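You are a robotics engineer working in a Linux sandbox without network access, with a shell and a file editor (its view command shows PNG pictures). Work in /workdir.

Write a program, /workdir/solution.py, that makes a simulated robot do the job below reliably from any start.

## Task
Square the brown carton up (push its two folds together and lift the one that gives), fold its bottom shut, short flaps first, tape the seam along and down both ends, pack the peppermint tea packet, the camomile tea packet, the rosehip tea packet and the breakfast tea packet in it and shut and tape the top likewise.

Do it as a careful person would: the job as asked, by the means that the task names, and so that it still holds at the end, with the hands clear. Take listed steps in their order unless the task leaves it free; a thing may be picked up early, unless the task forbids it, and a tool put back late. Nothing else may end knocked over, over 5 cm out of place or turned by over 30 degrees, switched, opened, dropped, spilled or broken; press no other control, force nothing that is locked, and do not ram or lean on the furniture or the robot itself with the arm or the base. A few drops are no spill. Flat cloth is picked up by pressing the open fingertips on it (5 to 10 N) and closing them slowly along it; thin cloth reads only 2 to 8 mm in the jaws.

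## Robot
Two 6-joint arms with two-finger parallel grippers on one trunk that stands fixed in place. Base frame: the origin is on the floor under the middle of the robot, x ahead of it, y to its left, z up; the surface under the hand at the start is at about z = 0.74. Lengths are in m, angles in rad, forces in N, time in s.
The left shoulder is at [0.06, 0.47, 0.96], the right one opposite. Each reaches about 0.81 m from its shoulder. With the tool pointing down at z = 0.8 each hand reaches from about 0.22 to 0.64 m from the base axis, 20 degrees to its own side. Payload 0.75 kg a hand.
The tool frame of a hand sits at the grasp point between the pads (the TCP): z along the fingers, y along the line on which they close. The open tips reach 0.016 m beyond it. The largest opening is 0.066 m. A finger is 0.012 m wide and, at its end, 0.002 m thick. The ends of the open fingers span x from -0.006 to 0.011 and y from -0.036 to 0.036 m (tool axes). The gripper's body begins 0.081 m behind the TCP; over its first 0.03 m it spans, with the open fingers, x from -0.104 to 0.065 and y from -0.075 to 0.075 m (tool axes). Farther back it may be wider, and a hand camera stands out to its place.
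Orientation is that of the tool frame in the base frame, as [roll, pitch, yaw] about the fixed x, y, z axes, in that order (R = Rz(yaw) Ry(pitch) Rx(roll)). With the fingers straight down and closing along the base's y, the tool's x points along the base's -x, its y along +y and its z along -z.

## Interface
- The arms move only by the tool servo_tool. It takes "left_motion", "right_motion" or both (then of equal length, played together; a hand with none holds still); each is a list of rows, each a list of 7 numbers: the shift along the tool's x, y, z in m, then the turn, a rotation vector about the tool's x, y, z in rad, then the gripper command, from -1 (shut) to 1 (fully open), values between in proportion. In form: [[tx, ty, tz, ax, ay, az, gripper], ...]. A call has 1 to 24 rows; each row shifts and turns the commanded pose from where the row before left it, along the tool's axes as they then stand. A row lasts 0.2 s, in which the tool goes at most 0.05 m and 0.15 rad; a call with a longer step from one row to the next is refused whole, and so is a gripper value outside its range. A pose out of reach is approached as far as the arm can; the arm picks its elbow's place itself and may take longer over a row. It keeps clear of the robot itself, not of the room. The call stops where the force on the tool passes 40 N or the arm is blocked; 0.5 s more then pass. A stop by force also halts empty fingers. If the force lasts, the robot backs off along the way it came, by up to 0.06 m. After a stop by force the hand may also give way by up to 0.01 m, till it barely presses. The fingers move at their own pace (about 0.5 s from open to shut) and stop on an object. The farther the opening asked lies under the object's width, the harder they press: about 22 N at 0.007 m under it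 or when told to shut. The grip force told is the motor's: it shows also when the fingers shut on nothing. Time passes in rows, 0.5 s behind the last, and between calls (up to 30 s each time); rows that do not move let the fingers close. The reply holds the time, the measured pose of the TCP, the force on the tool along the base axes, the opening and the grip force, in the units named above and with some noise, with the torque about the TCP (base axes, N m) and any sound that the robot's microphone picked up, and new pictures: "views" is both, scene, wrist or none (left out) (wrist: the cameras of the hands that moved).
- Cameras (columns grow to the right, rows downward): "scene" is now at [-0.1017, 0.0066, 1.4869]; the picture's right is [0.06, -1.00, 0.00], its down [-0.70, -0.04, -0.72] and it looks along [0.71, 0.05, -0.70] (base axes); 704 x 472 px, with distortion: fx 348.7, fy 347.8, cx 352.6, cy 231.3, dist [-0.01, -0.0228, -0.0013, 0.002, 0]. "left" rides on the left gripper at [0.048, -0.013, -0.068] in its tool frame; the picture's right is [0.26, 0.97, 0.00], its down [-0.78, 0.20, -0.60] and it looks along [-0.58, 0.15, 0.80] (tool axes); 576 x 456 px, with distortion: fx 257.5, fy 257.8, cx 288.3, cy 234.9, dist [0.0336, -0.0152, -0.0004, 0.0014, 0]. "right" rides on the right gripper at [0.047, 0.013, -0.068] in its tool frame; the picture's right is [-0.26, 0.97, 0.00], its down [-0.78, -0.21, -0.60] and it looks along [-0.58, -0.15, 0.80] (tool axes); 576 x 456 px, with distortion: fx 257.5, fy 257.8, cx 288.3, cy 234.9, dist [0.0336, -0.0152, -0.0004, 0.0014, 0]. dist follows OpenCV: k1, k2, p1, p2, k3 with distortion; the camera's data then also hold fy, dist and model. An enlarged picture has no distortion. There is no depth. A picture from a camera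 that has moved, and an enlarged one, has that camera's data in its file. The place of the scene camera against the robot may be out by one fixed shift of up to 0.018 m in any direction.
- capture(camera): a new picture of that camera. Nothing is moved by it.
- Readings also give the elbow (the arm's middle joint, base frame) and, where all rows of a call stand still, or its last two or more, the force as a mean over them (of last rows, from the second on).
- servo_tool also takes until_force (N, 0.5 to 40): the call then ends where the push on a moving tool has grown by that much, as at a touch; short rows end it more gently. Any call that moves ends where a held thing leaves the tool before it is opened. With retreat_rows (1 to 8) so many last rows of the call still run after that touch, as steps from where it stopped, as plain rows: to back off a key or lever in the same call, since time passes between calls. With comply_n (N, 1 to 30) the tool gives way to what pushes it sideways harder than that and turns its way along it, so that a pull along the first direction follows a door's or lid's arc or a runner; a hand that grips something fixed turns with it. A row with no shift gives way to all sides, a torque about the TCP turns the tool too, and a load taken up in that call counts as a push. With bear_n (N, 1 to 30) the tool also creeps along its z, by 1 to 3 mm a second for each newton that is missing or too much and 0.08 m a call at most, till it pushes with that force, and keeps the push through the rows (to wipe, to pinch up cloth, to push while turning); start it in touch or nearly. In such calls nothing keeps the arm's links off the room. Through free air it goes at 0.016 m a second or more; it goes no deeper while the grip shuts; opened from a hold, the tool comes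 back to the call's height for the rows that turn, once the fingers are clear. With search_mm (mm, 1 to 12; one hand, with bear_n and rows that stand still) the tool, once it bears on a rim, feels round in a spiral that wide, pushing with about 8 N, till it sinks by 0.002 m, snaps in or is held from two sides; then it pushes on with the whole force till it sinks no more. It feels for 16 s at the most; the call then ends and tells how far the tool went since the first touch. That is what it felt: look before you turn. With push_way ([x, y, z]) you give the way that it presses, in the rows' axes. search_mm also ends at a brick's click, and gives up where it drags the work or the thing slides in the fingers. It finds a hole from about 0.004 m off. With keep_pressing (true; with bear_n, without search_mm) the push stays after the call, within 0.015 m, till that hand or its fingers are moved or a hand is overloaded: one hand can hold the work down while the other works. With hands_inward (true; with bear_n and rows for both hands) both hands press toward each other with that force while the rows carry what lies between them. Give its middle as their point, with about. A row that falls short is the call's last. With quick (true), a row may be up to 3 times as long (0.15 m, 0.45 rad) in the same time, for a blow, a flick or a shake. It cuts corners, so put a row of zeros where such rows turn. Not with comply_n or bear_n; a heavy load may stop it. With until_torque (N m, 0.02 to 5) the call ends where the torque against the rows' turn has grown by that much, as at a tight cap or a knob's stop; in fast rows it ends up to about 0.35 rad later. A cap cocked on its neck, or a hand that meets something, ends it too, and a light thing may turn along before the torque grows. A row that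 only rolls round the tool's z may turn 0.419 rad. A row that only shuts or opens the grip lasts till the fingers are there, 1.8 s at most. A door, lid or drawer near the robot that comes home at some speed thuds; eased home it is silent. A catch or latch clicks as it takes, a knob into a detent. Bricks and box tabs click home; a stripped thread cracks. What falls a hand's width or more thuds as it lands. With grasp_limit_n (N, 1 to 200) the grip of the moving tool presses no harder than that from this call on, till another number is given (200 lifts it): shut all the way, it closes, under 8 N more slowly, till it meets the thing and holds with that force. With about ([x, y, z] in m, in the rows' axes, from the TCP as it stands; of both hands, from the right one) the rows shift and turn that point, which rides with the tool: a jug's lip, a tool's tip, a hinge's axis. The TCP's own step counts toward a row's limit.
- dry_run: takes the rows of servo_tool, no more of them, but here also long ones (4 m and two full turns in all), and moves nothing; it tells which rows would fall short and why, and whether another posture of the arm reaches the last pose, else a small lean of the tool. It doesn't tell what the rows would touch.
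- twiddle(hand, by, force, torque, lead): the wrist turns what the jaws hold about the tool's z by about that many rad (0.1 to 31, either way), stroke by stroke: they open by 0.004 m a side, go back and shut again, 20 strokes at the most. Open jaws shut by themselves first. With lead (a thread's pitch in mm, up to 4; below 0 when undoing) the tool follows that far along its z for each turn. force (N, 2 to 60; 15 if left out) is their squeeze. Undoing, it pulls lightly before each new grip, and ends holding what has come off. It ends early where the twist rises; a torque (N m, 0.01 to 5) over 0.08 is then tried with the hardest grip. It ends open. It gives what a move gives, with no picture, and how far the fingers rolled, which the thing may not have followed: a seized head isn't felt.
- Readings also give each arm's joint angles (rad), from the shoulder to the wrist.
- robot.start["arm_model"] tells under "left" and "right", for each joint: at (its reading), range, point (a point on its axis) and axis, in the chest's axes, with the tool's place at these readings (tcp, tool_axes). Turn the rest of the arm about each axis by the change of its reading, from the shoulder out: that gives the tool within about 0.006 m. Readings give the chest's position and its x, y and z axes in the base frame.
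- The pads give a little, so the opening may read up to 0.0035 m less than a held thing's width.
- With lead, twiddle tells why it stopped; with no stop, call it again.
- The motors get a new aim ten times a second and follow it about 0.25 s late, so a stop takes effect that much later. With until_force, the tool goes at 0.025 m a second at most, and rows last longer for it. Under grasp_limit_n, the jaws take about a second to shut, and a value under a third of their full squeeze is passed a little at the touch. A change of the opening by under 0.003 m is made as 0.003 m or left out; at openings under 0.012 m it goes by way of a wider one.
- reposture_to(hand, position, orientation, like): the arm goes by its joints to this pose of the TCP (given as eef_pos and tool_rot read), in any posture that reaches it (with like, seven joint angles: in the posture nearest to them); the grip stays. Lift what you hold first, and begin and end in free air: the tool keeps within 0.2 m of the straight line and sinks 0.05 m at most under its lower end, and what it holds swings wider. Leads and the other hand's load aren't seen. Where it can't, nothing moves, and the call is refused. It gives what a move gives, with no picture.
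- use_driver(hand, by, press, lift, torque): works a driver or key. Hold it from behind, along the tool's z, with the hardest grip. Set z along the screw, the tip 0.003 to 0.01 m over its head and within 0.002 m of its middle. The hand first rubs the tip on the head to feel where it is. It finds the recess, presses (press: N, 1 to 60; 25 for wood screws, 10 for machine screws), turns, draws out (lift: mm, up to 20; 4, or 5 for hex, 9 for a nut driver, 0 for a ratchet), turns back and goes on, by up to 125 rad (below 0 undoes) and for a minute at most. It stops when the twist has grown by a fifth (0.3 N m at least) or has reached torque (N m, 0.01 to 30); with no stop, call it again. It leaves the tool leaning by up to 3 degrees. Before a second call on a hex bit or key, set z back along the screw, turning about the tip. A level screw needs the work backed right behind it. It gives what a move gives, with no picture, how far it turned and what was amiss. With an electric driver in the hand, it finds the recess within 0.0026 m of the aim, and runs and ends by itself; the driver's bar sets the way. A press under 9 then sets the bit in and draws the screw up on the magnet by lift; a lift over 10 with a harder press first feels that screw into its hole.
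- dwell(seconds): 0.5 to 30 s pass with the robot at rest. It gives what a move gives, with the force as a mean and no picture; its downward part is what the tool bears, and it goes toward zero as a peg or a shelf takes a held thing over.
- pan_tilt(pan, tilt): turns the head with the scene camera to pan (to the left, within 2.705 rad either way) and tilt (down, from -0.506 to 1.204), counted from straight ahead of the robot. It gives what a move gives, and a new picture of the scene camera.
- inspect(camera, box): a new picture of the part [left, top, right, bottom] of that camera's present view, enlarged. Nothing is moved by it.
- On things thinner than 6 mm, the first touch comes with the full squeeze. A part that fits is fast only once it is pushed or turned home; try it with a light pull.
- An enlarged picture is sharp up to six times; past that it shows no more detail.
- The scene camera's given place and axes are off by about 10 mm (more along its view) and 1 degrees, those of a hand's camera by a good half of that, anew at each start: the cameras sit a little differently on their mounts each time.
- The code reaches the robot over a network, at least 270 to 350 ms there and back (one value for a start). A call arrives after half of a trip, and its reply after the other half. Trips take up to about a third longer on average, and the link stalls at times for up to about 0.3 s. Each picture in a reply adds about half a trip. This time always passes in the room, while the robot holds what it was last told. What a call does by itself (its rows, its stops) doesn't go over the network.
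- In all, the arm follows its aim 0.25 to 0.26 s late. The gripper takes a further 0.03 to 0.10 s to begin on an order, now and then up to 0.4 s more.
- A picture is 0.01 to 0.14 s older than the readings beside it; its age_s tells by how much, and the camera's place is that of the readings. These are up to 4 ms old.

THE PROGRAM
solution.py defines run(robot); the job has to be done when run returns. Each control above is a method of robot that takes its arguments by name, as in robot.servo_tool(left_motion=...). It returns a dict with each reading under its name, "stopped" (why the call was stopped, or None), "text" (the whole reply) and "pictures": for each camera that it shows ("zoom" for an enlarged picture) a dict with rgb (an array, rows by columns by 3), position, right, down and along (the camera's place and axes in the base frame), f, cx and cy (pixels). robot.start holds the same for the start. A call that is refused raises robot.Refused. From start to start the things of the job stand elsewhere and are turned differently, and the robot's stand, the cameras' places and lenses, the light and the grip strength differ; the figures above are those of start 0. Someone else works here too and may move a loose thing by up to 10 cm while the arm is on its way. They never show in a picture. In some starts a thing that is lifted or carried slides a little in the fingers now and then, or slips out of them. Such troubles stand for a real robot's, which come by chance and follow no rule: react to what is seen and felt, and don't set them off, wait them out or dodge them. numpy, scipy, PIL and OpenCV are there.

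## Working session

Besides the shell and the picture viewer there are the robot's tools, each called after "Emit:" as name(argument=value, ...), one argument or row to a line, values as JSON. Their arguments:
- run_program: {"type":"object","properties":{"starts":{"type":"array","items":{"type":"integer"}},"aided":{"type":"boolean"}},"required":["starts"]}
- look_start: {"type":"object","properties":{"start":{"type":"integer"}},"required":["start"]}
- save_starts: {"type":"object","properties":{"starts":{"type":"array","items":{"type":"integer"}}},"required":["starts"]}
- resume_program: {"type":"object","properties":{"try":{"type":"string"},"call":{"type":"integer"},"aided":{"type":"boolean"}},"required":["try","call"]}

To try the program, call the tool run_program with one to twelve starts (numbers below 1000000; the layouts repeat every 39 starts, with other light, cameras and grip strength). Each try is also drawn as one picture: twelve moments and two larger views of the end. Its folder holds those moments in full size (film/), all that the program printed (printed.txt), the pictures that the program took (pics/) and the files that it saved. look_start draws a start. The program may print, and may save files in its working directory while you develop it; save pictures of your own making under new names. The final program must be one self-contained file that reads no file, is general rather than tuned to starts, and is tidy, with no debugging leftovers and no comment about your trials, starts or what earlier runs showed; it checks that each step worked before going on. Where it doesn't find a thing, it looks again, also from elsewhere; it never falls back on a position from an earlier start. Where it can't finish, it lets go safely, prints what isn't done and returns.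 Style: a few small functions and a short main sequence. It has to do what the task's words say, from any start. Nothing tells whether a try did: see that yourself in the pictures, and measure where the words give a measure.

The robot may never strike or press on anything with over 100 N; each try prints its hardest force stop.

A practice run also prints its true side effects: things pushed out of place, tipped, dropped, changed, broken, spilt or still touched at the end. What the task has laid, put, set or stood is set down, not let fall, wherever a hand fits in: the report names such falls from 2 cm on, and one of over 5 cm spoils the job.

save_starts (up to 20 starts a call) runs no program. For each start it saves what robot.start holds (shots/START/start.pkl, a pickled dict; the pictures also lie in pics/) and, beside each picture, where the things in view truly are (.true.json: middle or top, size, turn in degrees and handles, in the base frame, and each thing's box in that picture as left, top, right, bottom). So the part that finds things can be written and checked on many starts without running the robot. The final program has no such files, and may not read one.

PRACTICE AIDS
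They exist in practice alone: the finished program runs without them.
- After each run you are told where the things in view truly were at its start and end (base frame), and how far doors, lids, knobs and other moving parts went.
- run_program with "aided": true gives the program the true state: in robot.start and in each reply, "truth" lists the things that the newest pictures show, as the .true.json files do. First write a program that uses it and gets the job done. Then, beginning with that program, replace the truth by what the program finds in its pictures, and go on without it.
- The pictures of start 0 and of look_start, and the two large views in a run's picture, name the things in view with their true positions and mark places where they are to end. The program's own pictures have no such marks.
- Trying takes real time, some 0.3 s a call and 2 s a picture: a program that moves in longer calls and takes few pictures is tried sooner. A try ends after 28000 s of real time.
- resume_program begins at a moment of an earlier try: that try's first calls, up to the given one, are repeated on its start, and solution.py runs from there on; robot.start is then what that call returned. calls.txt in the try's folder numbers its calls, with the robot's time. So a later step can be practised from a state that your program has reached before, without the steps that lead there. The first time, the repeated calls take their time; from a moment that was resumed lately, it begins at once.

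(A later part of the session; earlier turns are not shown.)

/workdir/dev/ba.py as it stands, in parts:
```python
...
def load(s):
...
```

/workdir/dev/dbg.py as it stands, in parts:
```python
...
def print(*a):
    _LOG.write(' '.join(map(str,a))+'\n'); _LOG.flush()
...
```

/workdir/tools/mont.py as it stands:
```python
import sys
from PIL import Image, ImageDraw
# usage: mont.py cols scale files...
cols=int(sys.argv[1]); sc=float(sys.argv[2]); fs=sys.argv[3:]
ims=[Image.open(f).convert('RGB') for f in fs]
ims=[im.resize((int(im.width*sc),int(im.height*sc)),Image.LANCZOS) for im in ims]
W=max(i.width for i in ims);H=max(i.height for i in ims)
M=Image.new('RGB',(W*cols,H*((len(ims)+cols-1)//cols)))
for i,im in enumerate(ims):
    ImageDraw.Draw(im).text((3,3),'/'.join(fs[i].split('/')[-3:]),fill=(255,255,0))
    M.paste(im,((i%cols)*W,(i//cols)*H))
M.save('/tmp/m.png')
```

```bash
cd /workdir && cat dev/dbg.py && for f in f2 f3 f4 f5 f6; do echo "#### $f"; cat dev/$f.py; done; cat tools/b.sh tools/l.sh tools/mk.sh tools/last.sh tools/mock.py dev/shapes.py
```

```text
# ---- development only
import pickle, os, time, builtins
_LOG=open('log.txt','a')
def print(*a):
    _LOG.write(' '.join(map(str,a))+'\n'); _LOG.flush()
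np.set_printoptions(precision=3,suppress=True,linewidth=200)
A=lambda *a: np.array(a,float)
OFFS={28:([.05,.06,.13,-4.02,.9,.84],[2.14,.31,-.07,-3.04,-4.89,2.1])}
_Rig=Rig
class Rig(_Rig):
    def __init__(s,robot,resume=None):
        s.n=0; s.T={}; s.new={}; s.k={}; s.rec=[]
        _Rig.__init__(s,robot); s.note(robot.start)
        if resume:
            st=pickle.load(open(f'/workdir/runs/{resume[0]}/st{resume[1]}.pkl','rb')); s.n=resume[1]
            for arm,d in zip(s.arms,st['arms']): arm.__dict__.update(d)
            s.T={**st['T'],**s.T}
            for k,v in st['rig'].items(): setattr(s,k,v)
    def note(s,r):
        if r.get('truth'): s.new={t['name']:t for t in r['truth']}; s.T.update(s.new)
    def mark(s,tag=''):
        skip=('robot','reply','left','right','arms','n','T','new','rec')
        pickle.dump(dict(arms=[a.__dict__ for a in s.arms],T=s.T,rig={k:v for k,v in s.__dict__.items() if k not in skip}),open(f'st{s.n}.pkl','wb'))
        pickle.dump(s.rec,open('rec.pkl','wb'))
        print(f'=== MARK {s.n} t={s.reply["t"]}',tag)
    def call(s,control,**k):
        r=_Rig.call(s,control,**k); s.n+=1; s.note(r)
        extra=[l for l in r['text'].split('\n') if l and not l.startswith(('t:','left_','right_','chest','head','left joints','right joints'))]
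        if extra and control in('servo_tool','reposture_to'): print(f'   [{s.n}] >>',[e[:260] for e in extra])
        return r
    def move(s,paths,**k):
        r=_Rig.move(s,paths,**k)
        for a in paths: s.rec.append(dict(h=a.name,n=s.n,qc=a.command(a.joints,a.push,a.drift),q=s.readings(a),off=a.offsets,drift=a.drift,push=a.push,load=a.load,frame=a.frame,F=r[a.name+'_contact_force'],M=r[a.name+'_moment']))
        return r
    def show(s,tag,*arms):
        c=s.new.get('brown carton',{})
        out=[f'[{s.n}] {tag} box',c.get('centre'),c.get('yaw'),c.get('tilt'),' '.join(''.join(w[0] for w in n.split()[2:4])+f":{t['now']:.0f}" for n,t in sorted(s.new.items()) if 'now' in t)]
        for a in arms:
            W=s.where(a); G=a.goal
            out+=[f"| {a.name[0]} {(W[:3,3]*1000).round(0)} e={((W-G)[:3,3]*1000).round(1)} r={np.degrees(to_six(W@inv(G))[3:]).round(1)} F={s.reply[a.name+'_contact_force']} w={s.width(a)*1000:.1f}"]
        print(*out)
    def zoom(s,P,half=0.22):
        c=s.k.get('scene')
        if c is None: c=s.k['scene']=dict(s.call('capture',camera='scene')['pictures']['scene'],rgb=None)
        d=np.array(P)-c['position']; z=d@c['along']; u=c['cx']+c['f']*(d@c['right'])/z; v=c['cy']+c['f']*(d@c['down'])/z
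        k=half*c['f']/z; kv=k*472/704; u=np.clip(u,k,704-k); v=np.clip(v,kv,472-kv)
        return s.call('inspect',camera='scene',box=[int(u-k),int(v-kv),int(u+k),int(v+kv)])['pictures']['zoom']
def gun_true(g):
    t=g.T['red tape gun']; return pose(t['centre'])@turn(Z,t['yaw'])
ROLLER=shift(0.1415,-0.0505)
def gunpose(P,travel,tilt):
    d=heading(travel); return pose(P,np.c_[-Z,-d,np.cross(Z,d)])@turn(Z,tilt)
def gun_show(g,tag):
    t=g.new.get('red tape gun',{}); W=g.where(g.right)@inv(ROLLER)
    if t: print('   gun: centre in model frame',(apply(inv(W),t['centre'])*1000).round(1),'handle',(apply(inv(W),t['handles'][0])*1000-A(-93.5,-16.5,0)).round(1) if 'handles' in t else '',t['size'],{k:v for k,v in t.items() if k not in('name','centre','size','yaw','tilt','foot_top_z','handles')},[n for n in g.new if not n.startswith('brown') and 'packet' not in n])
    g.show(tag,g.right)
TF=shift(.08,.2)@turn(Z,1.15)@shift(-.08,-.2)
def gun_true(g):
    t=g.T['red tape gun']; return TF@pose(t['centre'])@turn(Z,t['yaw'])
def part(g,n): return apply(TF,g.T[('brown carton '+n).strip()]['centre'])
def parts(g): print('   ',{n[13:]:(apply(TF,t['centre'])*1000).round().astype(int).tolist() for n,t in g.new.items() if n.startswith('brown') and 'centre' in t})
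def gun_show(g,tag):
    t=g.new.get('red tape gun',{}); W=inv(TF)@g.where(g.right)@inv(ROLLER)
    if t: print('   gun: c',(apply(inv(W),t['centre'])*1000).round(1),'h',(apply(inv(W),t['handles'][0])*1000-A(-93.5,-16.5,0)).round(1) if 'handles' in t else '',t['size'],{k:v for k,v in t.items() if k not in('name','centre','size','yaw','tilt','foot_top_z','handles')},[n for n in g.new if not n.startswith('brown') and 'packet' not in n and n!='red tape gun'])
    g.show(tag,g.right)
def box_true(g,rim,guess):
    if MOCK: return shift(*guess[:2],rim)@turn(Z,guess[2])
    l,r=part(g,'left wall'),part(g,'right wall'); d=(l-r)*np.sign((l-r)@heading(guess[2]))
    return pose([*((l+r)/2)[:2],rim])@turn(Z,np.degrees(np.arctan2(d[1],d[0])))
def arc(Hg,d,a,r): return Hg+r*(Z*np.cos(np.radians(a))+d*np.sin(np.radians(a)))
MOCK=False
#### f2
def run(robot):
    g=Rig(robot,('014_start28',31)); L,R=g.arms
    g.k['scene']=dict(g.call('pan_tilt',pan=-0.12,tilt=0.85)['pictures']['scene'],rgb=None)
    g.T['red tape gun']={'centre':[0.576,-0.466,0.769],'yaw':10}
    G=gun_true(g); H=pointing([-0.029,-0.0165,-0.022],lean(X,35),Y); T=G@H
    g.go(R,Goal(shift(z=0.08)@T,0.3)); g.go(R,T,speed=0.06); g.settle(R); gun_show(g,'at')
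    g.go(R,Goal(T,SHUT),rest=3,views='wrist'); gun_show(g,'shut'); g.zoom(G[:3,3])
    R.frame=TIPS@inv(H)@ROLLER; R.load=(4.4,A(-0.115,0.05,0))
    g.go(R,shift(z=0.12)@R.goal,speed=0.08,views='wrist'); gun_show(g,'lifted')
    P=A(0.45,-0.36,TABLE+0.012)
    g.go(R,gunpose(P+Z*0.06,180,0),views='wrist'); gun_show(g,'upright'); g.zoom(P+Z*0.1); g.mark()
    g.go(R,gunpose(P+Z*0.01,180,10),speed=0.06); g.settle(R); gun_show(g,'near')
    g.go(R,Goal(gunpose(P,180,10),push=(0,0,-5)),speed=0.03,views='wrist'); gun_show(g,'press'); g.zoom(P,0.12)
    for d in (0.03,0.06,0.12):
        g.go(R,Goal(gunpose(P-X*d,180,10),push=(0,0,-5)),speed=0.03,views='wrist'); gun_show(g,f'd {d}'); g.zoom(P-X*0.05,0.12)
    g.mark()
#### f3
def run(robot):
    g=Rig(robot,('014_start28',31)); L,R=g.arms
    g.k['scene']=dict(g.call('pan_tilt',pan=-0.12,tilt=0.85)['pictures']['scene'],rgb=None)
    B=TF@pose([0.463,-0.119,0.894])@turn(Z,-88); u,v=B[:3,0],B[:3,1]
    P=apply(B,[0,-0.039,0]); C=A(0.40,-0.08,TABLE+0.163); ch=[]
    for s in (1,-1):
        T=pointing(P,v,s*Z); E=pointing(C-Y*0.076,-Z,-s*Y)
        ch.append([pose(-v*0.1+Z*0.05)@T,pose(-v*0.1)@T,T,shift(z=0.085)@T,pointing(P+Z*0.085+v*0.02,-Z,s*v),shift(z=0.06)@E,E])
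    path,q=best_path(R,ch); print(q)
    g.swing(R,path[0],q); g.go(R,Goal(path[1],0.2)); g.go(R,path[2],speed=0.08); g.settle(R); g.show('in',R)
    g.go(R,Goal(path[2],SHUT),rest=3); g.show('shut',R); g.zoom(P); R.load=(0.9,A(0,0,0.04))
    g.go(R,path[3],speed=0.08); g.show('up',R); g.zoom(P)
    g.go(R,path[4],rate=0.5); g.show('turned',R); g.zoom(P); parts(g)
    g.go(R,path[5],rate=0.5); g.show('yawed',R); g.zoom(P); parts(g); g.mark()
    g.go(R,path[6],speed=0.05); g.show('down',R); parts(g); R.load=(0,A(0,0,0))
    g.go(R,Goal(path[6],0),rest=2); g.go(R,shift(z=0.12)@path[6],views='wrist'); g.show('away',R); g.zoom(P); parts(g); g.mark()
#### f4
def run(robot):
    g=Rig(robot,('018_start28',48)); L,R=g.arms
    g.go(R,Goal(shift(z=0.02)@R.goal,SHUT))
    for Hg,d,ln in ((A(0.519,-0.077,0.908),heading(180-8),30),(A(0.296,-0.075,0.908),heading(-4),0)):
        at=lambda a,r=0.04: pointing(Hg+r*(Z*np.cos(np.radians(a))+d*np.sin(np.radians(a))),lean(X,ln),X)
        s=pointing(Hg-d*0.03+Z*0.055,lean(X,ln),X)
        ch=[[T@turn(Z,r) for T in (s@shift(z=-0.05),s,at(20),at(45),at(70),at(90),at(110),at(130),at(145))] for r in (0,180)]
        p,q=best_path(R,ch); print(q)
        g.go(R,p[0]@shift(z=-0.03),p[0],p[1],speed=0.1); g.show('start',R)
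        for T in p[2:6]: g.go(R,T,speed=0.05); g.show('arc',R)
        g.zoom(A(0.41,-0.08,0.9)); g.go(R,p[4],p[3],p[2],speed=0.05); g.show('back',R)
        g.go(R,*p[3:7],speed=0.05); g.show('arc',R)
        for T in p[7:]: g.go(R,T,speed=0.05); g.show('arc',R)
        g.zoom(A(0.41,-0.08,0.9))
        g.go(R,pose(d*0.05+Z*0.01)@R.goal,pose(d*0.05+Z*0.14)@R.goal,speed=0.1,views='wrist'); g.show('out',R); g.zoom(A(0.41,-0.08,0.9)); parts(g); g.mark()
#### f5
def run(robot):
    g=Rig(robot,('018_start28',44)); L,R=g.arms
    E=pose([0.38-0.076,-0.04,TABLE+0.165],(turn(Z,-90)@R.goal)[:3,:3])
    g.go(R,shift(z=0.04)@E,rate=0.5); g.go(R,E,speed=0.05); R.load=(0,A(0,0,0))
    g.go(R,Goal(E,0),rest=2); g.go(R,shift(z=0.12)@E); g.go(R,Goal(shift(-0.05,-0.15,0.13)@E,SHUT),views='wrist'); g.show('away',R); parts(g)
    B=box_true(g,0.908,(0.38,-0.04,90)); P={}
    for a in g.arms:
        d=-a.side*B[:3,0]; Hg=B[:3,3]-d*0.1115
        ps=[Hg-d*0.06+Z*0.11,Hg-d*0.03+Z*0.05]+[arc(Hg,d,t,0.05) for t in (0,20,40,60,80,100,116,100,80,60,40)]+[Hg-d*0.02+Z*0.07,Hg-d*0.04+Z*0.1]
        P[a],q=best_path(a,[[pointing(p,lean(d,30),s*d) for p in ps] for s in (1,-1)]); print(q); g.swing(a,P[a][0],q)
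    g.move({a:P[a][1:2] for a in P},speed=0.1); g.mark()
    for i,j in ((2,6),(6,9),(9,15)):
        g.move({a:P[a][i:j] for a in P},speed=0.06); g.show('arc',L,R)
    g.zoom(B[:3,3]); g.mark()
    B=box_true(g,0.912,(0.38,-0.04,90))
    for a in g.arms:
        e=a.side*B[:3,0]; d=-a.side*B[:3,1]; Hg=B[:3,3]-d*0.076+e*0.06
        ps=[Hg-d*0.04+Z*0.1+e*0.08,Hg-d*0.04+Z*0.055]+[arc(Hg,d,t,0.058) for t in (-10,10,25,40,60,75,87)]
        P[a]=[pointing(p,lean(0.35*d-e,45),a.goal[:3,1]) for p in ps]
    g.move({a:P[a][:3] for a in P},speed=0.1); g.show('long',L,R)
    for i in range(3,9):
        g.move({a:P[a][i:i+1] for a in P},speed=0.05); g.show('long',L,R)
        if i in (4,6,8): g.zoom(B[:3,3])
    g.mark()
#### f6
def run(robot):
    g=Rig(robot,('022_start28',52)); L,R=g.arms
    B=box_true(g,0.908,(0.376,-0.049,89)); P={}
    for a in g.arms:
        d=-a.side*B[:3,0]; Hg=B[:3,3]-d*0.1115
        g.go(a,pose(-d*0.05+Z*0.03)@a.goal)
        ps=[Hg-d*0.08+Z*0.08,Hg-d*0.02+Z*0.04]+[arc(Hg,d,t,r) for t,r in ((0,.04),(20,.04),(40,.039),(60,.037),(80,.035),(100,.033),(118,.032),(100,.033),(80,.035),(60,.04))]+[Hg-d*0.02+Z*0.07,Hg-d*0.08+Z*0.14]
        P[a],q=best_path(a,[[pointing(p,lean(d,38),np.cross(Z,d)) for p in ps]]); print(q); g.swing(a,P[a][0],q)
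    g.move({a:[Goal(P[a][1],OPEN)] for a in P},speed=0.1); g.mark()
    for i,j in ((2,3),(3,4),(4,6),(6,8),(8,9),(9,14)):
        g.move({a:P[a][i:j] for a in P},speed=0.05); g.show('arc',L,R)
        if j==9: g.zoom(B[:3,3])
    g.zoom(B[:3,3]); g.mark()
    B=box_true(g,0.912,(0.376,-0.049,89))
    T=B@pointing([0,0.076,-0.009],-Z,Y); E=shift(0.385,-0.08,0.912)@turn(Z,180)@inv(B)@T
    p,q=best_path(R,[[W@turn(Z,r) for W in (shift(z=0.12)@T,T,shift(z=0.015)@T,shift(z=0.015)@E,shift(z=0.002)@E,shift(z=0.12)@E)] for r in (0,180)])
    g.go(L,shift(y=0.1)@L.goal); g.swing(R,p[0],q); g.go(R,Goal(p[1],-0.1),speed=0.08); g.go(R,Goal(p[1],SHUT),rest=2); g.show('grip',R)
    g.go(R,*p[2:5],speed=0.08,rate=0.5); g.go(R,Goal(p[4],-0.2),rest=2); g.go(R,p[5],views='wrist'); g.show('yawed',R); g.mark()
    B=box_true(g,0.912,(0.385,-0.08,0))
    for a in (R,L):
        d=-a.side*B[:3,1]; Hg=B[:3,3]-d*0.076
        ps=[Hg-d*0.07+Z*0.12,Hg-d*0.03+Z*0.05]+[arc(Hg,d,t,0.05) for t in (-10,10,25,40,60,75,87)]
        P[a],q=best_path(a,[[pointing(p,lean(d,45),np.cross(Z,d)) for p in ps]]); print(q); g.swing(a,P[a][0],q)
    g.move({a:[Goal(T,OPEN) for T in P[a][:3]] for a in P},speed=0.1); g.show('long',L,R); g.mark()
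    for i in range(3,9):
        g.move({a:P[a][i:i+1] for a in P},speed=0.05); g.show('long',L,R)
        if i in (4,6,8): g.zoom(B[:3,3])
    g.mark()
#!/bin/bash
cd /workdir; cat src/a_base.py src/b_rig.py dev/dbg.py "$@" > solution.py && python3 tools/mock.py
#!/bin/bash
W=${W:-420} N=${N:-80} /workdir/tools/last.sh ${1:-3} ${2:-0.7} $3 | sed 's/ r=\[[^]]*\]//g; s/ .t:-\?[01] / /g; s/ .t:-\?[01] / /g; s/ w=0.0//g; s/ [br]w:[0-9]*//g; s/  */ /g; s/\. / /g; s/\[ /[/g'
#!/bin/bash
cd /workdir; cat "$@" > solution.py; python3 -m py_compile solution.py && echo built
#!/bin/bash
# last.sh [cols] [scale] [glob]
cd /workdir; date +%T; d=$(ls -d runs/* | sort -t/ -k2 -n | tail -1); cut -c1-${W:-190} $d/log.txt | tail -${N:-70}; ls $d/pics/*_${3:-zoom}.png >/dev/null 2>&1 && python3 tools/mont.py ${1:-2} ${2:-1} $d/pics/*_${3:-zoom}.png
import os,sys,builtins,traceback
os.makedirs('/tmp/mock',exist_ok=True); os.chdir('/tmp/mock'); open('log.txt','w')
exec(compile(open('/workdir/solution.py').read(),'/workdir/solution.py','exec')); exec(open('/workdir/dev/shapes.py').read())
class Fake:
    class Refused(Exception): pass
    def __init__(s):
        s.t=0; s.start=s.rep()
    def rep(s):
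        pic=dict(position=np.array([-.1,0,1.5]),along=unit([1,0,-1]),right=-Y,down=unit([-1,0,-1]),f=350,cx=350,cy=230,rgb=None)
        d=dict(t=round(s.t),text='',stopped=None,pictures=dict(scene=pic,zoom=pic,left=pic,right=pic))
        for h in('left','right'): d.update({h+'_joint angles':[.7,.2,0,1.5,0,1.4,.7],h+'_eef_pos':0,h+'_width':0.02,h+'_contact_force':[0,0,0],h+'_moment':[0,0,0]})
        return d
    def __getattr__(s,n):
        def f(**k):
            s.t+=1+0.2*len(k.get('left_motion',k.get('right_motion',[]))); return s.rep()
        return f
Rig.readings=lambda s,a:(np.array([.7,.2,1.5,0,1.4,.7]) if a.joints is None else a.joints-a.offsets)
_jp=joint_path; cur={}
def joint_path(a,goals):
    r=_jp(a,goals); cur[a]=[(q,g.grip) for (q,_),g in zip(r,goals)]; return r
def report(s,what):
    worst={}
    for k in range(max(map(len,cur.values()))):
        P={a:arm_pts(a,*(cur[a][k] if a in cur else (a.joints,a.grip))) for a in s.arms}
        d={'arms':gap(*P.values())}
        for a in cur: d.update({a.name[0]+'_'+n:v for n,v in room(P[a]).items()})
        for n,v in d.items(): worst[n]=min(worst.get(n,9),v)
    bad={n:round(v*1000) for n,v in worst.items() if v<(0.05 if n=='arms' else 0.0 if 'table' in n else 0.015)}
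    for a in cur:
        Q=np.array([q for q,_ in cur[a]])
        if what=='move' and len(Q)>1 and np.abs(np.diff(Q,axis=0)).max()>0.35: bad[a.name[0]+'_jump']=np.abs(np.diff(Q,axis=0)).max().round(2)
    if bad: builtins.print('line',[f.lineno for f in traceback.extract_stack() if f.filename.endswith('solution.py') and f.name not in('go','move','settle')],what,bad)
_mv=Rig.move
def mv(s,paths,**k):
    cur.clear(); r=_mv(s,paths,**k); report(s,'move'); return r
_sw=Rig.swing
def sw(s,a,*x,**k):
    q=a.joints; _sw(s,a,*x,**k); cur.clear(); cur[a]=[(v,a.grip) for v in np.linspace(q,a.joints,12)]; report(s,'swing')
Rig.move=mv; Rig.swing=sw; MOCK=True
try: run(Fake()); builtins.print('mock ok')
except Exception: builtins.print(''.join(l for l in traceback.format_exc().splitlines(True) if '^^' not in l)[-900:]); sys.exit(1)
from scipy.spatial import cKDTree
def boxpts(lo,hi,d=0.008):
    ax=[np.linspace(a,b,max(2,int(np.ceil((b-a)/d))+1)) for a,b in zip(lo,hi)]
    P=np.stack(np.meshgrid(*ax,indexing='ij'),-1).reshape(-1,3)
    return P[(np.isclose(P,lo)|np.isclose(P,hi)).any(1)]
def cyl(c,r,z0,z1):
    a=np.linspace(0,6.283,max(8,int(r*700)),endpoint=False); return np.array([[c[0]+k*r*np.cos(t),c[1]+k*r*np.sin(t),z] for t in a for z,k in [(z,1) for z in np.linspace(z0,z1,6)]+[(z0,.6),(z1,.6),(z0,.2),(z1,.2)]])
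BODY=np.vstack([boxpts((-.02,-.075,-.097),(.02,.075,-.072)),boxpts((-.038,-.025,-.135),(.03,.025,-.09)),boxpts((-.025,-.025,-.2),(.03,.03,-.135)),
  apply(shift(.053,0,-.08)@turn(Y,45),boxpts((-.008,-.024,-.008),(.008,.024,.008))),apply(shift(-.088,0,-.115)@turn(Y,25),boxpts((-.021,-.024,-.014),(.021,.024,.014))),boxpts((-.07,-.015,-.13),(-.038,.015,-.113))])
def hand_pts(grip):
    w=(grip+1)*0.0165; F=[]
    for z in np.linspace(0.016,-0.072,13):
        d=0.016-z; hx=np.interp(d,[0,.05,.064,.072,.088],[.006,.019,.027,.02,.02]); yo=np.interp(d,[0,.045,.06],[.002,.023,.026])
        F+=[[x,s*(w+y),z] for x in np.linspace(-hx,hx,4) for y in (min(d*.1,.007),yo) for s in (1,-1)]
    return np.vstack([F,BODY])
GUNPTS=np.vstack([cyl((.0375,.0075),.055,-.026,.026),cyl((.1415,-.0505),.012,-.027,.027),boxpts((-.1535,-.0275,-.017),(-.0235,-.0055,.017)),boxpts((.125,-.035,-.027),(.131,-.026,.027)),boxpts((-.03,-.04,-.029),(.1,.02,-.027))])
def arm_pts(a,q,grip):
    T,P,H=a.chain(q); pts=[apply(T,hand_pts(grip))]; rad=[np.zeros(len(pts[0]))]
    if a.load[0]>3: pts.append(apply(T@a.frame@shift(-0.1415,0.0505),GUNPTS)); rad.append(np.zeros(len(GUNPTS)))
    for i,j,r in ((1,2,.035),(2,3,.03),(3,4,.04)):
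        pts.append(np.linspace(P[i],P[j],12)); rad.append(np.full(12,r))
    return np.vstack(pts),np.concatenate(rad)
def gap(A,B):
    (P,r),(Q,s)=A,B; best=9
    for rr in np.unique(s):
        d,_=cKDTree(Q[s==rr]).query(P); best=min(best,(d-r-rr).min())
    return best
def boxgap(A,T,lo,hi):
    P=apply(inv(T),A[0]); d=np.maximum(np.array(lo)-P,P-np.array(hi)); return (np.linalg.norm(np.maximum(d,0),axis=1)+np.minimum(d.max(1),0)-A[1]).min()
def room(A): return dict(table=(A[0][:,2]-A[1]).min()-TABLE,board=boxgap(A,np.eye(4),(-1,-1,0),(.185,1,.833)),leaflet=boxgap(A,np.eye(4),(.62,-.5,0),(1,.2,1.01)),mast=boxgap(A,np.eye(4),(-.3,-.05,0),(-.1,.05,1.55)))
```

View /workdir/start0/pics/000_scene.png

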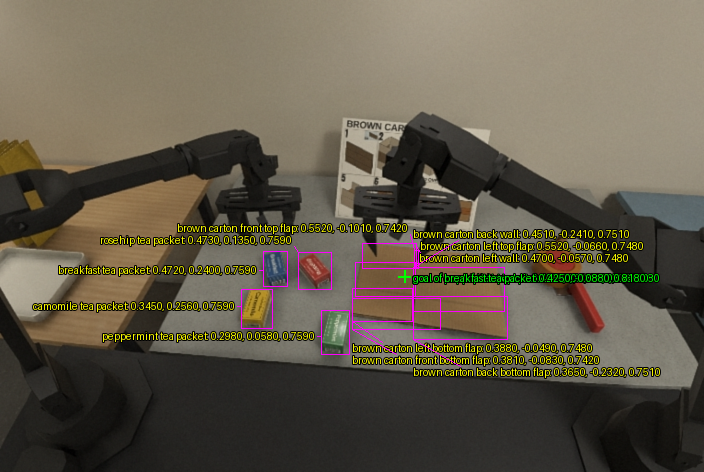

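```bash
cd /workdir && ls runs && ls runs/001*/pics runs/023*/pics runs/023*/ && cat runs/023*/log.txt | cut -c1-300 | tail -40
```

```text
003_start0
004_start5
005_start5
006_start21
007_start21
008_start28
009_start28
010_start28
011_start28
012_start28
013_start16
013_start28
013_start5
014_start28
015_start28
016_start28
017_start28
018_start28
019_start28
020_start28
021_start28
022_start28
023_start28
024_start28
runs/023_start28/:
calls.txt
film
film.png
log.txt
pics
printed.txt
rec.pkl
solution.py
st57.pkl
st65.pkl
st72.pkl
st75.pkl

runs/023_start28/pics:
088_zoom.json
088_zoom.png
091_zoom.json
091_zoom.png
099_right.json
099_right.png
107_zoom.json
107_zoom.pngls: cannot access 'runs/001*/pics': No such file or directory
```

```bash
cd /workdir && ls runs/003*/pics runs/004*/pics pics | head -60; python3 tools/mont.py 2 1 runs/023_start28/pics/*.png
```

```text
pics:

runs/003_start0/pics:
000_left.json
000_left.png
000_right.json
000_right.png
000_scene.json
000_scene.png
005_scene.json
005_scene.png

runs/004_start5/pics:
000_left.json
000_left.png
000_right.json
000_right.png
000_scene.json
000_scene.png
005_scene.json
005_scene.png
006_zoom.json
006_zoom.png
007_zoom.json
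007_zoom.png
008_zoom.json
008_zoom.png
009_right.json
009_right.png
009_scene.json
009_scene.png
010_right.json
010_right.png
010_scene.json
010_scene.png
011_right.json
011_right.png
011_scene.json
011_scene.png
013_right.json
013_right.png
013_scene.json
013_scene.png
014_right.json
014_right.png
014_scene.json
014_scene.png
015_right.json
015_right.png
015_scene.json
015_scene.png
```

View /tmp/m.png

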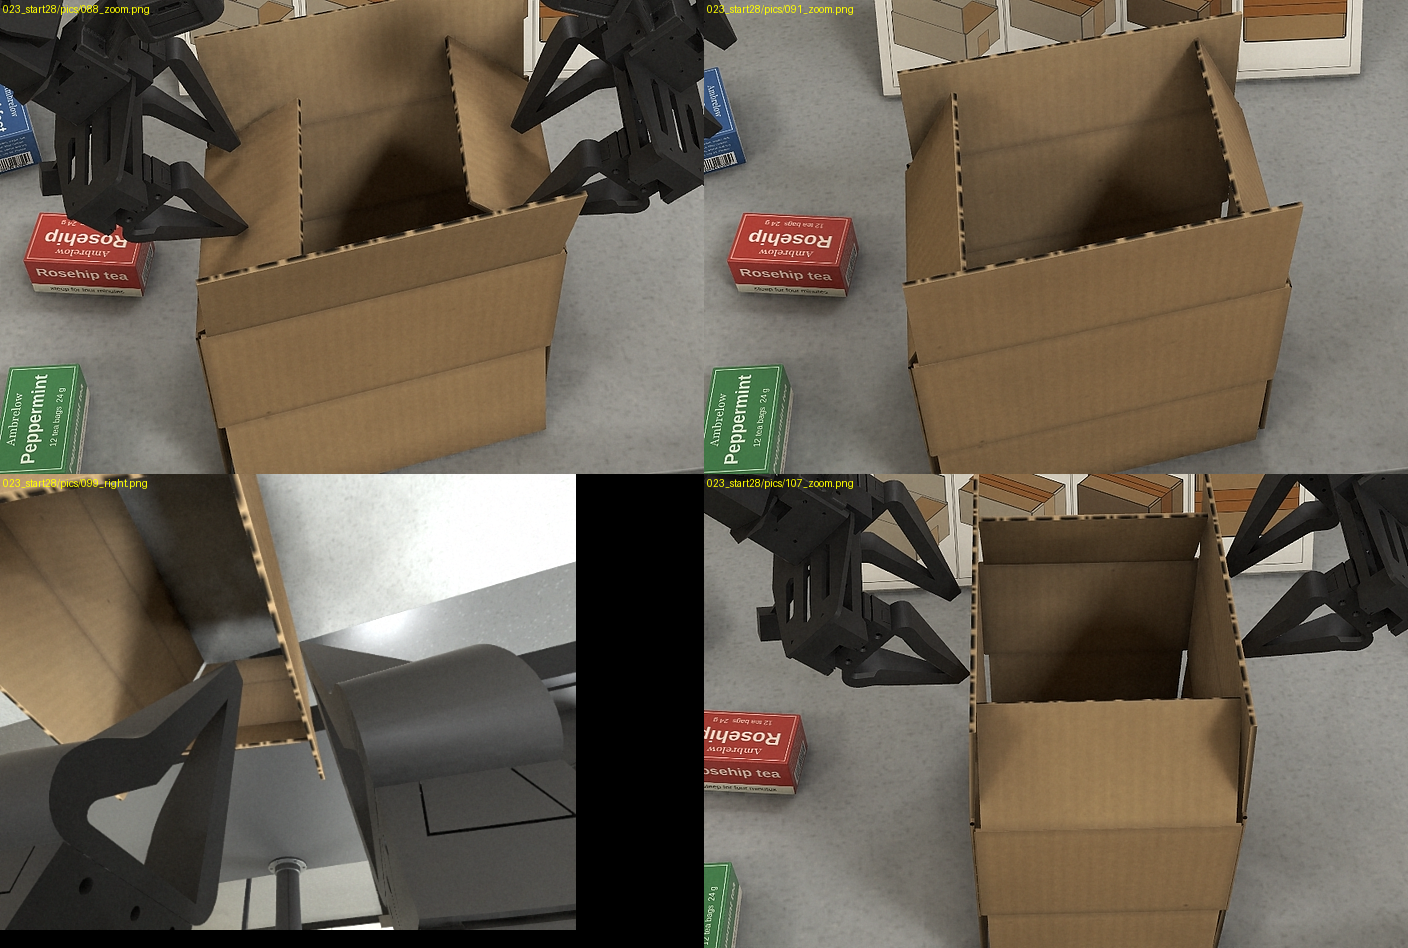

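```bash
cd /workdir && python3 tools/mont.py 2 1 runs/004_start5/pics/00[678]_zoom.png runs/017*/pics/*zoom.png | head; ls runs/017*/pics; cat shots/0/pics/000_scene.true.json | head -c 5000
```

```text
047_scene.json
047_scene.png
052_right.json
052_right.png
053_zoom.json
053_zoom.png
054_right.json
054_right.png
055_right.json
055_right.png
057_zoom.json
057_zoom.png
060_right.json
060_right.png
061_zoom.json
061_zoom.png
063_right.json
063_right.png
064_zoom.json
064_zoom.png
065_right.json
065_right.png
066_zoom.json
066_zoom.png
068_right.json
068_right.png
069_zoom.json
069_zoom.png
{"time_s": 0.0, "things": [{"name": "brown carton", "centre": [0.467, -0.092, 0.742], "size": [0.22, 0.096, 0.004], "yaw": -96.0, "tilt": 0, "foot_top_z": [0.74, 0.743]}, {"name": "peppermint tea packet", "centre": [0.298, 0.058, 0.759], "size": [0.084, 0.048, 0.038], "yaw": 175.0, "tilt": 0, "foot_top_z": [0.74, 0.778], "box": [321, 310, 349, 354]}, {"name": "brown carton inside", "top": [0.425, -0.088, 0.818], "size": [0.208, 0.138], "yaw": -96.0}, {"name": "camomile tea packet", "centre": [0.345, 0.256, 0.759], "size": [0.084, 0.048, 0.038], "yaw": -179.0, "tilt": 0, "foot_top_z": [0.74, 0.778], "box": [241, 289, 272, 328]}, {"name": "rosehip tea packet", "centre": [0.473, 0.135, 0.759], "size": [0.084, 0.048, 0.038], "yaw": 41.0, "tilt": 0, "foot_top_z": [0.74, 0.778], "box": [298, 252, 331, 289]}, {"name": "breakfast tea packet", "centre": [0.472, 0.24, 0.759], "size": [0.084, 0.048, 0.038], "yaw": -158.0, "tilt": 0, "foot_top_z": [0.74, 0.778], "box": [263, 251, 287, 286]}, {"name": "brown carton left bottom flap", "centre": [0.388, -0.049, 0.748], "handles": [[0.356, -0.07, 0.749]], "moves": "turns", "axis": [-0.1, -0.99, 0.03], "pivot": [0.426, -0.053, 0.748], "now": 0.0, "shut_open":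 [90.0, 0.0], "box": [352, 288, 412, 321]}, {"name": "brown carton front bottom flap", "centre": [0.381, -0.083, 0.742], "handles": [[0.355, -0.045, 0.742]], "moves": "turns", "axis": [0.1, 0.99, 0.0], "pivot": [0.419, -0.087, 0.742], "now": 0.0, "shut_open": [90.0, 0.0], "box": [352, 298, 440, 329]}, {"name": "brown carton left wall", "centre": [0.47, -0.057, 0.748], "moves": "turns", "axis": [-0.99, 0.1, 0.0], "pivot": [0.462, -0.132, 0.749], "now": 2.0, "shut_open": [90.0, 0.0], "box": [355, 262, 415, 296]}, {"name": "brown carton back bottom flap", "centre": [0.365, -0.232, 0.751], "handles": [[0.332, -0.265, 0.751]], "moves": "turns", "axis": [-0.1, -0.99, 0.0], "pivot": [0.403, -0.236, 0.751], "now": 0.0, "shut_open": [90.0, 0.0], "box": [413, 296, 507, 339]}, {"name": "brown carton left top flap", "centre": [0.552, -0.066, 0.748], "handles": [[0.582, -0.069, 0.748]], "moves": "turns", "axis": [0.1, 0.99, -0.03], "pivot": [0.514, -0.062, 0.748], "now": 0.0, "shut_open": [90.0, 0.0], "box": [362, 243, 416, 268]}, {"name": "brown carton back wall", "centre": [0.451, -0.241, 0.751], "moves": "turns", "axis": [-0.99, 0.1, 0.0], "pivot": [0.44, -0.351, 0.749], "now": 178.0, "shut_open": [90.0, 0.0], "box": [413, 267, 504, 311]}, {"name": "brown carton front top flap", "centre": [0.552, -0.101, 0.742], "handles": [[0.582, -0.104, 0.742]], "moves": "turns", "axis": [-0.1, -0.99, 0.0], "pivot": [0.515, -0.097, 0.742], "now": 0.0, "shut_open": [90.0, 0.0], "box": [414, 250, 418, 268]}]}
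```

View /tmp/m.png

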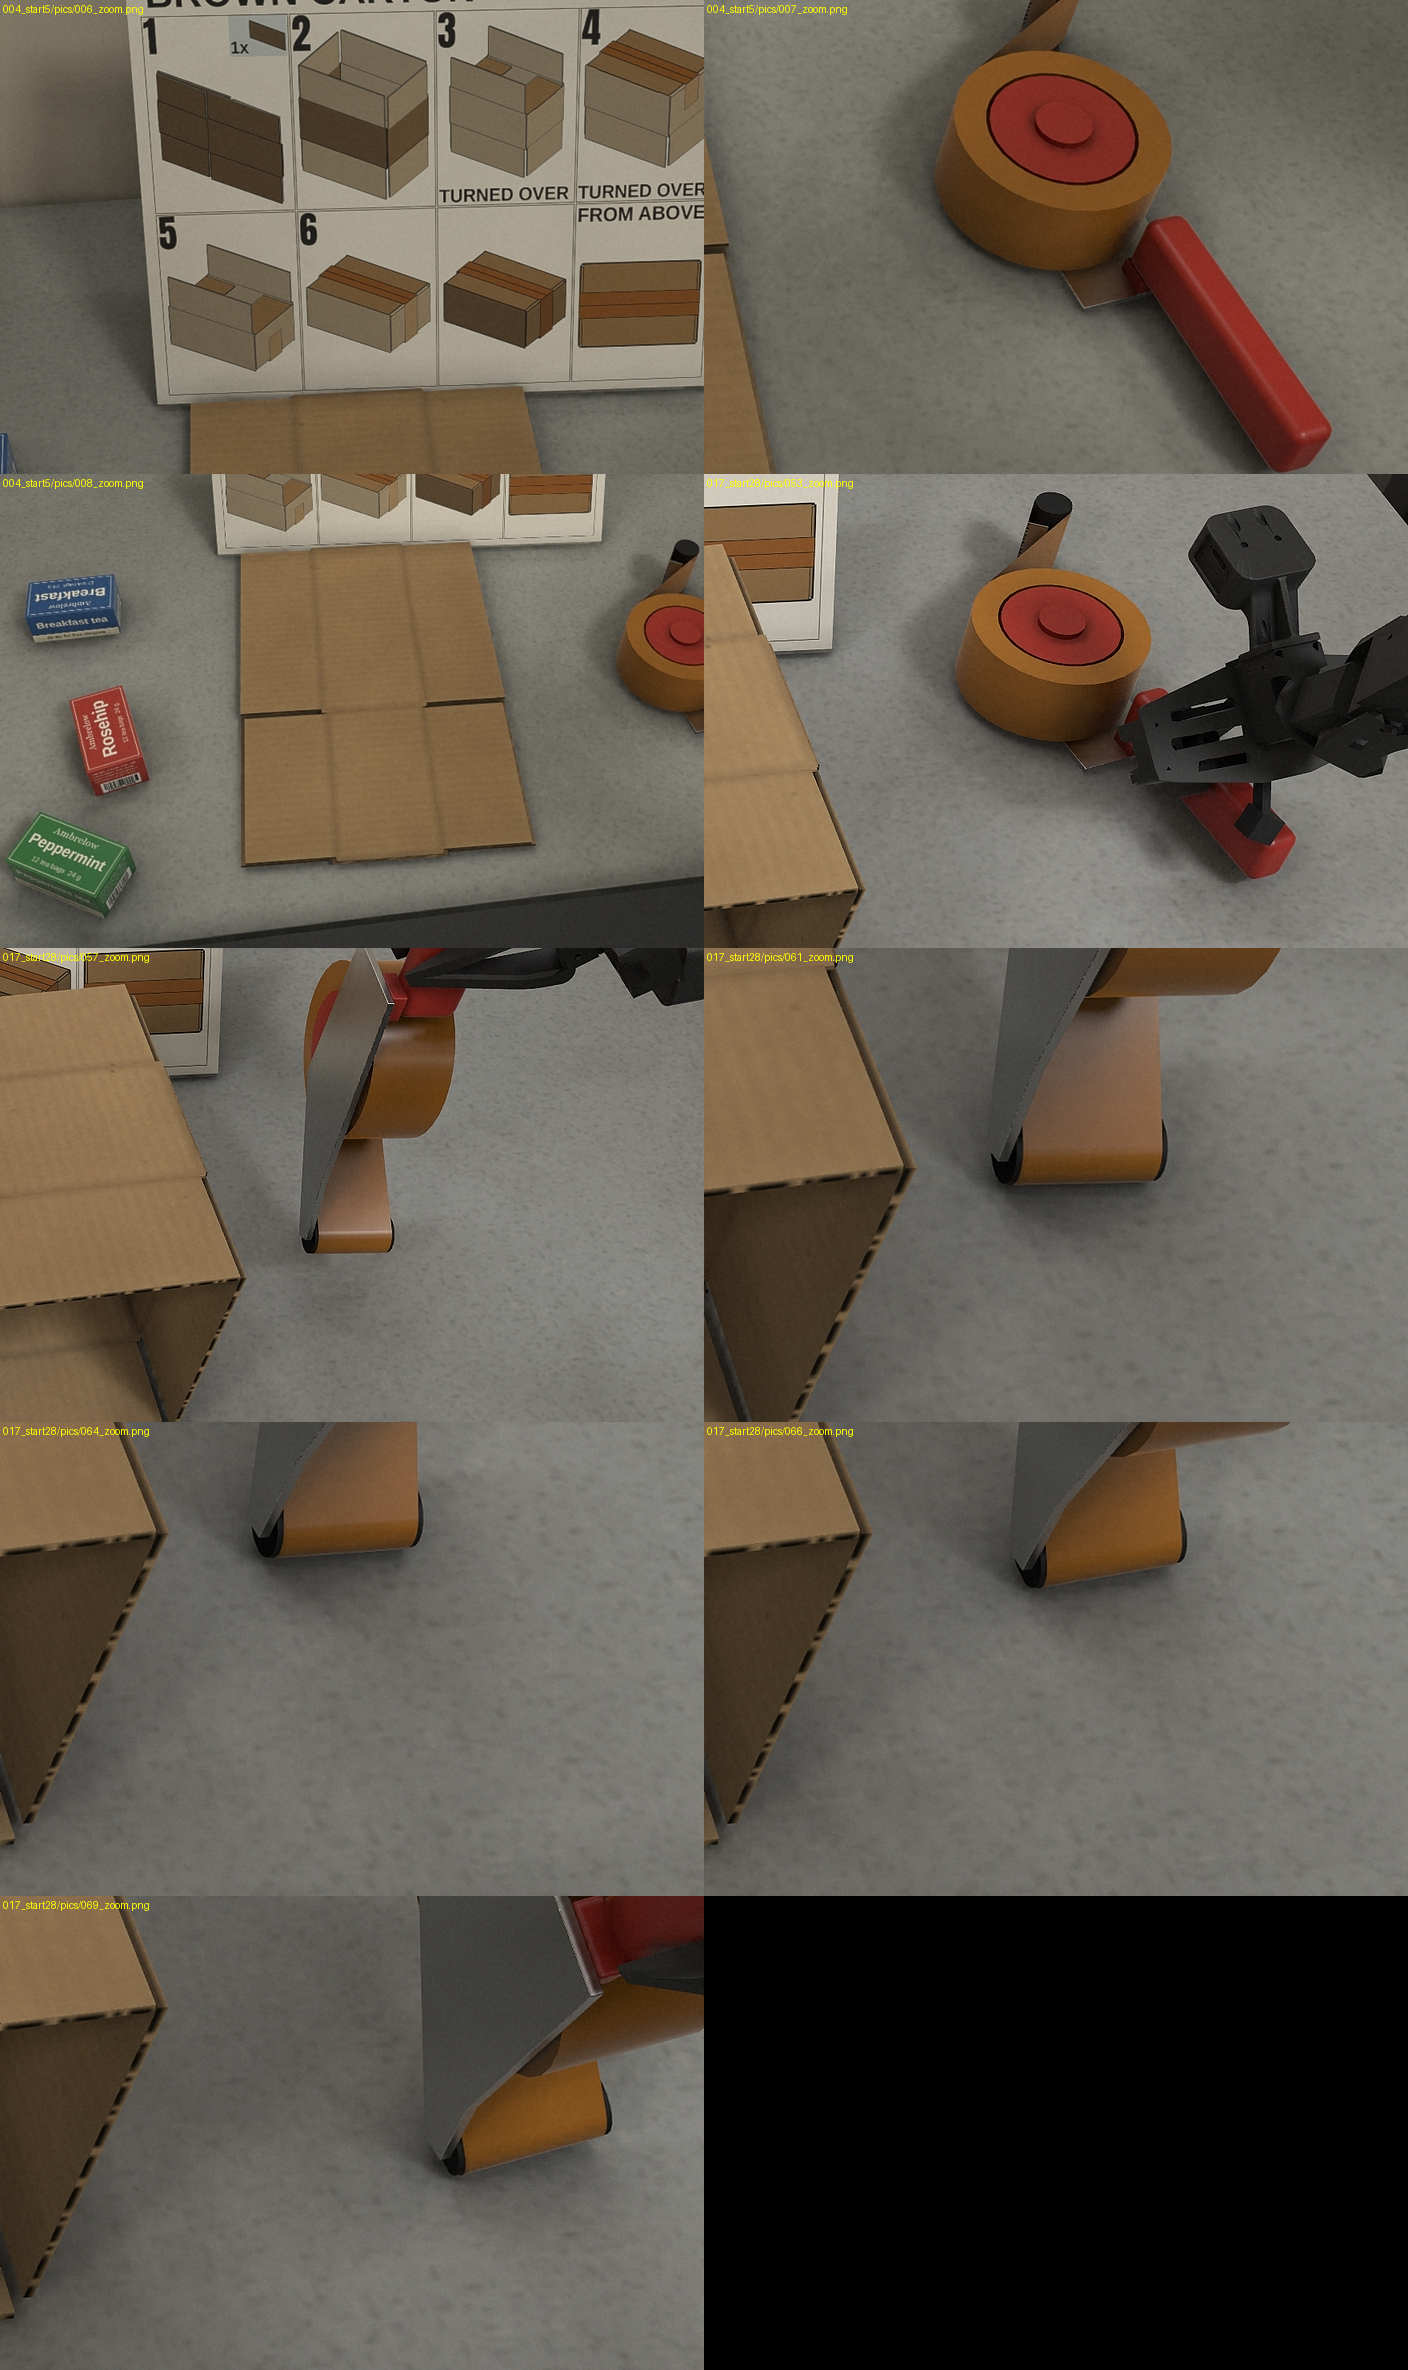

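```bash
cd /workdir && cat dev/f7.py; python3 - <<'E'
import json
for t in json.load(open('shots/28/pics/000_scene.true.json'))['things']:
    if 'flap' not in t['name']: print(t['name'],t.get('centre'),t.get('yaw'))
E
cat runs/017*/log.txt | cut -c1-260
```

```text
def force(g,a):
    q=g.readings(a); qc=a.command(a.joints,a.push,a.drift); q0=a.command(q+a.offsets,np.zeros(3),a.drift)
    T,P,H=a.chain(q+a.offsets); J=np.cross(H,(T@a.frame)[:3,3]-P); w=1/(STIFFNESS*FRICTION)
    return np.linalg.lstsq(J*w[:,None],STIFFNESS*(qc-q0)*w,rcond=None)[0]
def run(robot):
    g=Rig(robot); L,R=g.arms
    for a,o in zip(g.arms,OFFS[28]): a.offsets=np.radians(o); g.adopt(a); a.grip=SHUT
    B=TF@shift(0.438,-0.094,0.74)@turn(Z,-89)
    TL=B@pointing([-0.07,0,0.008],lean(X,30),Y); TR=B@pointing([0.17,0,0.008],lean(-X,30),X)
    g.swing(R,shift(z=0.1)@TR); g.swing(L,shift(z=0.1)@TL); g.go(L,TL,Goal(TL,push=(0,0,-20)),speed=0.06)
    g.go(R,TR,Goal(TR,push=(0,0,-6)),speed=0.06); t=unit(np.cross(TR[:3,3]-R.shoulder,Z))
    for d in (0,0.02,0.04,0.06):
        g.go(R,Goal(pose(t*d)@TR,push=(0,0,-6)),speed=0.03); F=force(g,R); g.show(f'finger Ft={F@t:.1f} Fz={F[2]:.1f} rd={t@g.reply["right_contact_force"]:.1f}',R)
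    g.go(R,shift(z=0.05)@R.goal); g.go(L,shift(z=0.1)@TL); g.go(R,shift(z=0.03)@TR); g.go(R,TR,Goal(TR,push=(0,0,-6)),speed=0.06)
    for d in (0,0.02,0.04,0.06):
        g.go(R,Goal(pose(-t*d)@TR,push=(0,0,-6)),speed=0.03); F=force(g,R); g.show(f'table Ft={F@t:.1f} Fz={F[2]:.1f} rd={t@g.reply["right_contact_force"]:.1f}',R)
brown carton [0.438, -0.094, 0.742] -89.0
peppermint tea packet [0.347, 0.184, 0.759] -4.0
brown carton inside None -89.0
camomile tea packet [0.47, 0.312, 0.759] -43.0
rosehip tea packet [0.492, 0.157, 0.759] 72.0
breakfast tea packet [0.655, 0.24, 0.759] -165.0
brown carton left wall [0.438, -0.058, 0.748] None
brown carton back wall [0.442, -0.243, 0.751] None
   gun: centre in model frame [106.  -33.4  -1.8] handle [275.8 -34.1 -55.7] [0.307, 0.125, 0.058] {} ['red tape gun']
[35] at box [0.463, -0.1, 0.742] -88.0 0 bb:0 bt:0 bw:97 fb:1 lb:0 lt:0 lw:83 rb:-0 rt:-0 rw:83 | r [ 551. -488.  747.] e=[ 1.1 -0.4  0. ] r=[ 0.  -0.2 -0.1] F=[-1.6, 0.3, 3.7] w=42.9
   gun: centre in model frame [106.2 -37.4  -1.8] handle [275.6 -41.2 -55.3] [0.307, 0.125, 0.058] {} ['red tape gun']
[36] shut box [0.463, -0.1, 0.742] -88.0 0 bb:0 bt:0 bw:97 fb:1 lb:0 lt:0 lw:83 rb:-0 rt:-0 rw:83 | r [ 552. -487.  747.] e=[1.5 0.6 0.2] r=[-0.  -0.2 -0.1] F=[-2.7, -0.8, 3.0] w=22.2
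   gun: centre in model frame [ 2.7 -4.5  0. ] handle [ 2.8 -5.3  4.5] [0.307, 0.125, 0.058] {} ['red tape gun']
[38] lifted box [0.463, -0.1, 0.742] -88.0 0 bb:0 bt:0 bw:97 fb:1 lb:0 lt:0 lw:83 rb:-0 rt:-0 rw:83 | r [ 723. -489.  880.] e=[-1.5  2.5 -8.7] r=[ 0.7  0.6 -0.2] F=[-0.5, -1.1, -8.9] w=21.8
   gun: centre in model frame [ 19.1 -12.6   2.9] handle [ 20.1 -16.2   6.4] [0.307, 0.125, 0.058] {} ['red tape gun']
[39] upright box [0.463, -0.1, 0.742] -88.0 0 bb:0 bt:0 bw:97 fb:1 ft:0 lb:0 lw:83 rb:-0 rt:-0 rw:83 | r [ 456. -354.  815.] e=[5.5 5.9 2.9] r=[ 0.9 -1.2 -0.1] F=[-0.8, 0.0, -2.2] w=21.8
=== MARK 40 t=85.7 
   gun: centre in model frame [ 16.7 -11.9   3.1] handle [ 17.3 -15.4   6. ] [0.307, 0.125, 0.058] {} ['red tape gun']
[42] near box [0.463, -0.1, 0.742] -88.0 0 bb:0 bt:0 bw:97 fb:1 ft:0 lb:0 lw:83 rb:-0 rt:-0 rw:83 | r [ 458. -350.  772.] e=[ 7.9  9.8 10.2] r=[ 1.6 -1.4 -0.4] F=[2.3, 0.6, 14.2] w=21.8
   gun: centre in model frame [ 15.6 -12.    4.1] handle [ 16.  -14.5   4.9] [0.307, 0.125, 0.058] {} ['red tape gun']
[43] press box [0.463, -0.1, 0.742] -88.0 0 bb:0 bt:0 bw:97 fb:1 ft:0 lb:0 lw:83 rb:-0 rt:-0 rw:83 | r [ 460. -347.  771.] e=[ 9.6 13.2 19.1] r=[ 2.2 -2.  -0.2] F=[0.1, 0.9, 27.0] w=21.8
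   gun: centre in model frame [11.6 -6.4  2.9] handle [ 15.  -19.2   4.3] [0.307, 0.125, 0.058] {} ['red tape gun']
[45] d 0.03 box [0.463, -0.1, 0.742] -88.0 0 bb:0 bt:0 bw:97 fb:1 lb:0 lt:0 lw:83 rb:-0 rt:-0 rw:83 | r [ 436. -349.  767.] e=[15.6 11.2 14.6] r=[ 1.5 -3.2  0.6] F=[4.3, 1.8, 17.6] w=23.3
   gun: centre in model frame [ 8.8 -1.7  3.1] handle [ 13.8 -21.    1.7] [0.307, 0.125, 0.058] {} ['red tape gun']
[47] d 0.06 box [0.463, -0.1, 0.742] -88.0 0 bb:0 bt:0 bw:97 fb:1 lb:0 lt:0 lw:83 rb:-0 rt:-0 rw:83 | r [ 408. -356.  762.] e=[17.8  4.1  9.7] r=[ 0.8 -3.2  0.2] F=[5.0, 0.5, 12.7] w=24.4
   gun: centre in model frame [4.5 2.4 5. ] handle [ 13.9 -22.7  -3. ] [0.307, 0.125, 0.058] {} ['red tape gun']
[49] d 0.12 box [0.463, -0.1, 0.742] -88.0 0 bb:0 bt:0 bw:97 fb:1 ft:0 lb:0 lw:83 rb:-0 rt:-0 rw:83 | r [ 343. -361.  756.] e=[13.2 -1.4  3.8] r=[-0.1 -2.6  0.2] F=[4.6, 0.8, 9.4] w=26.3
=== MARK 50 t=98.8 
```

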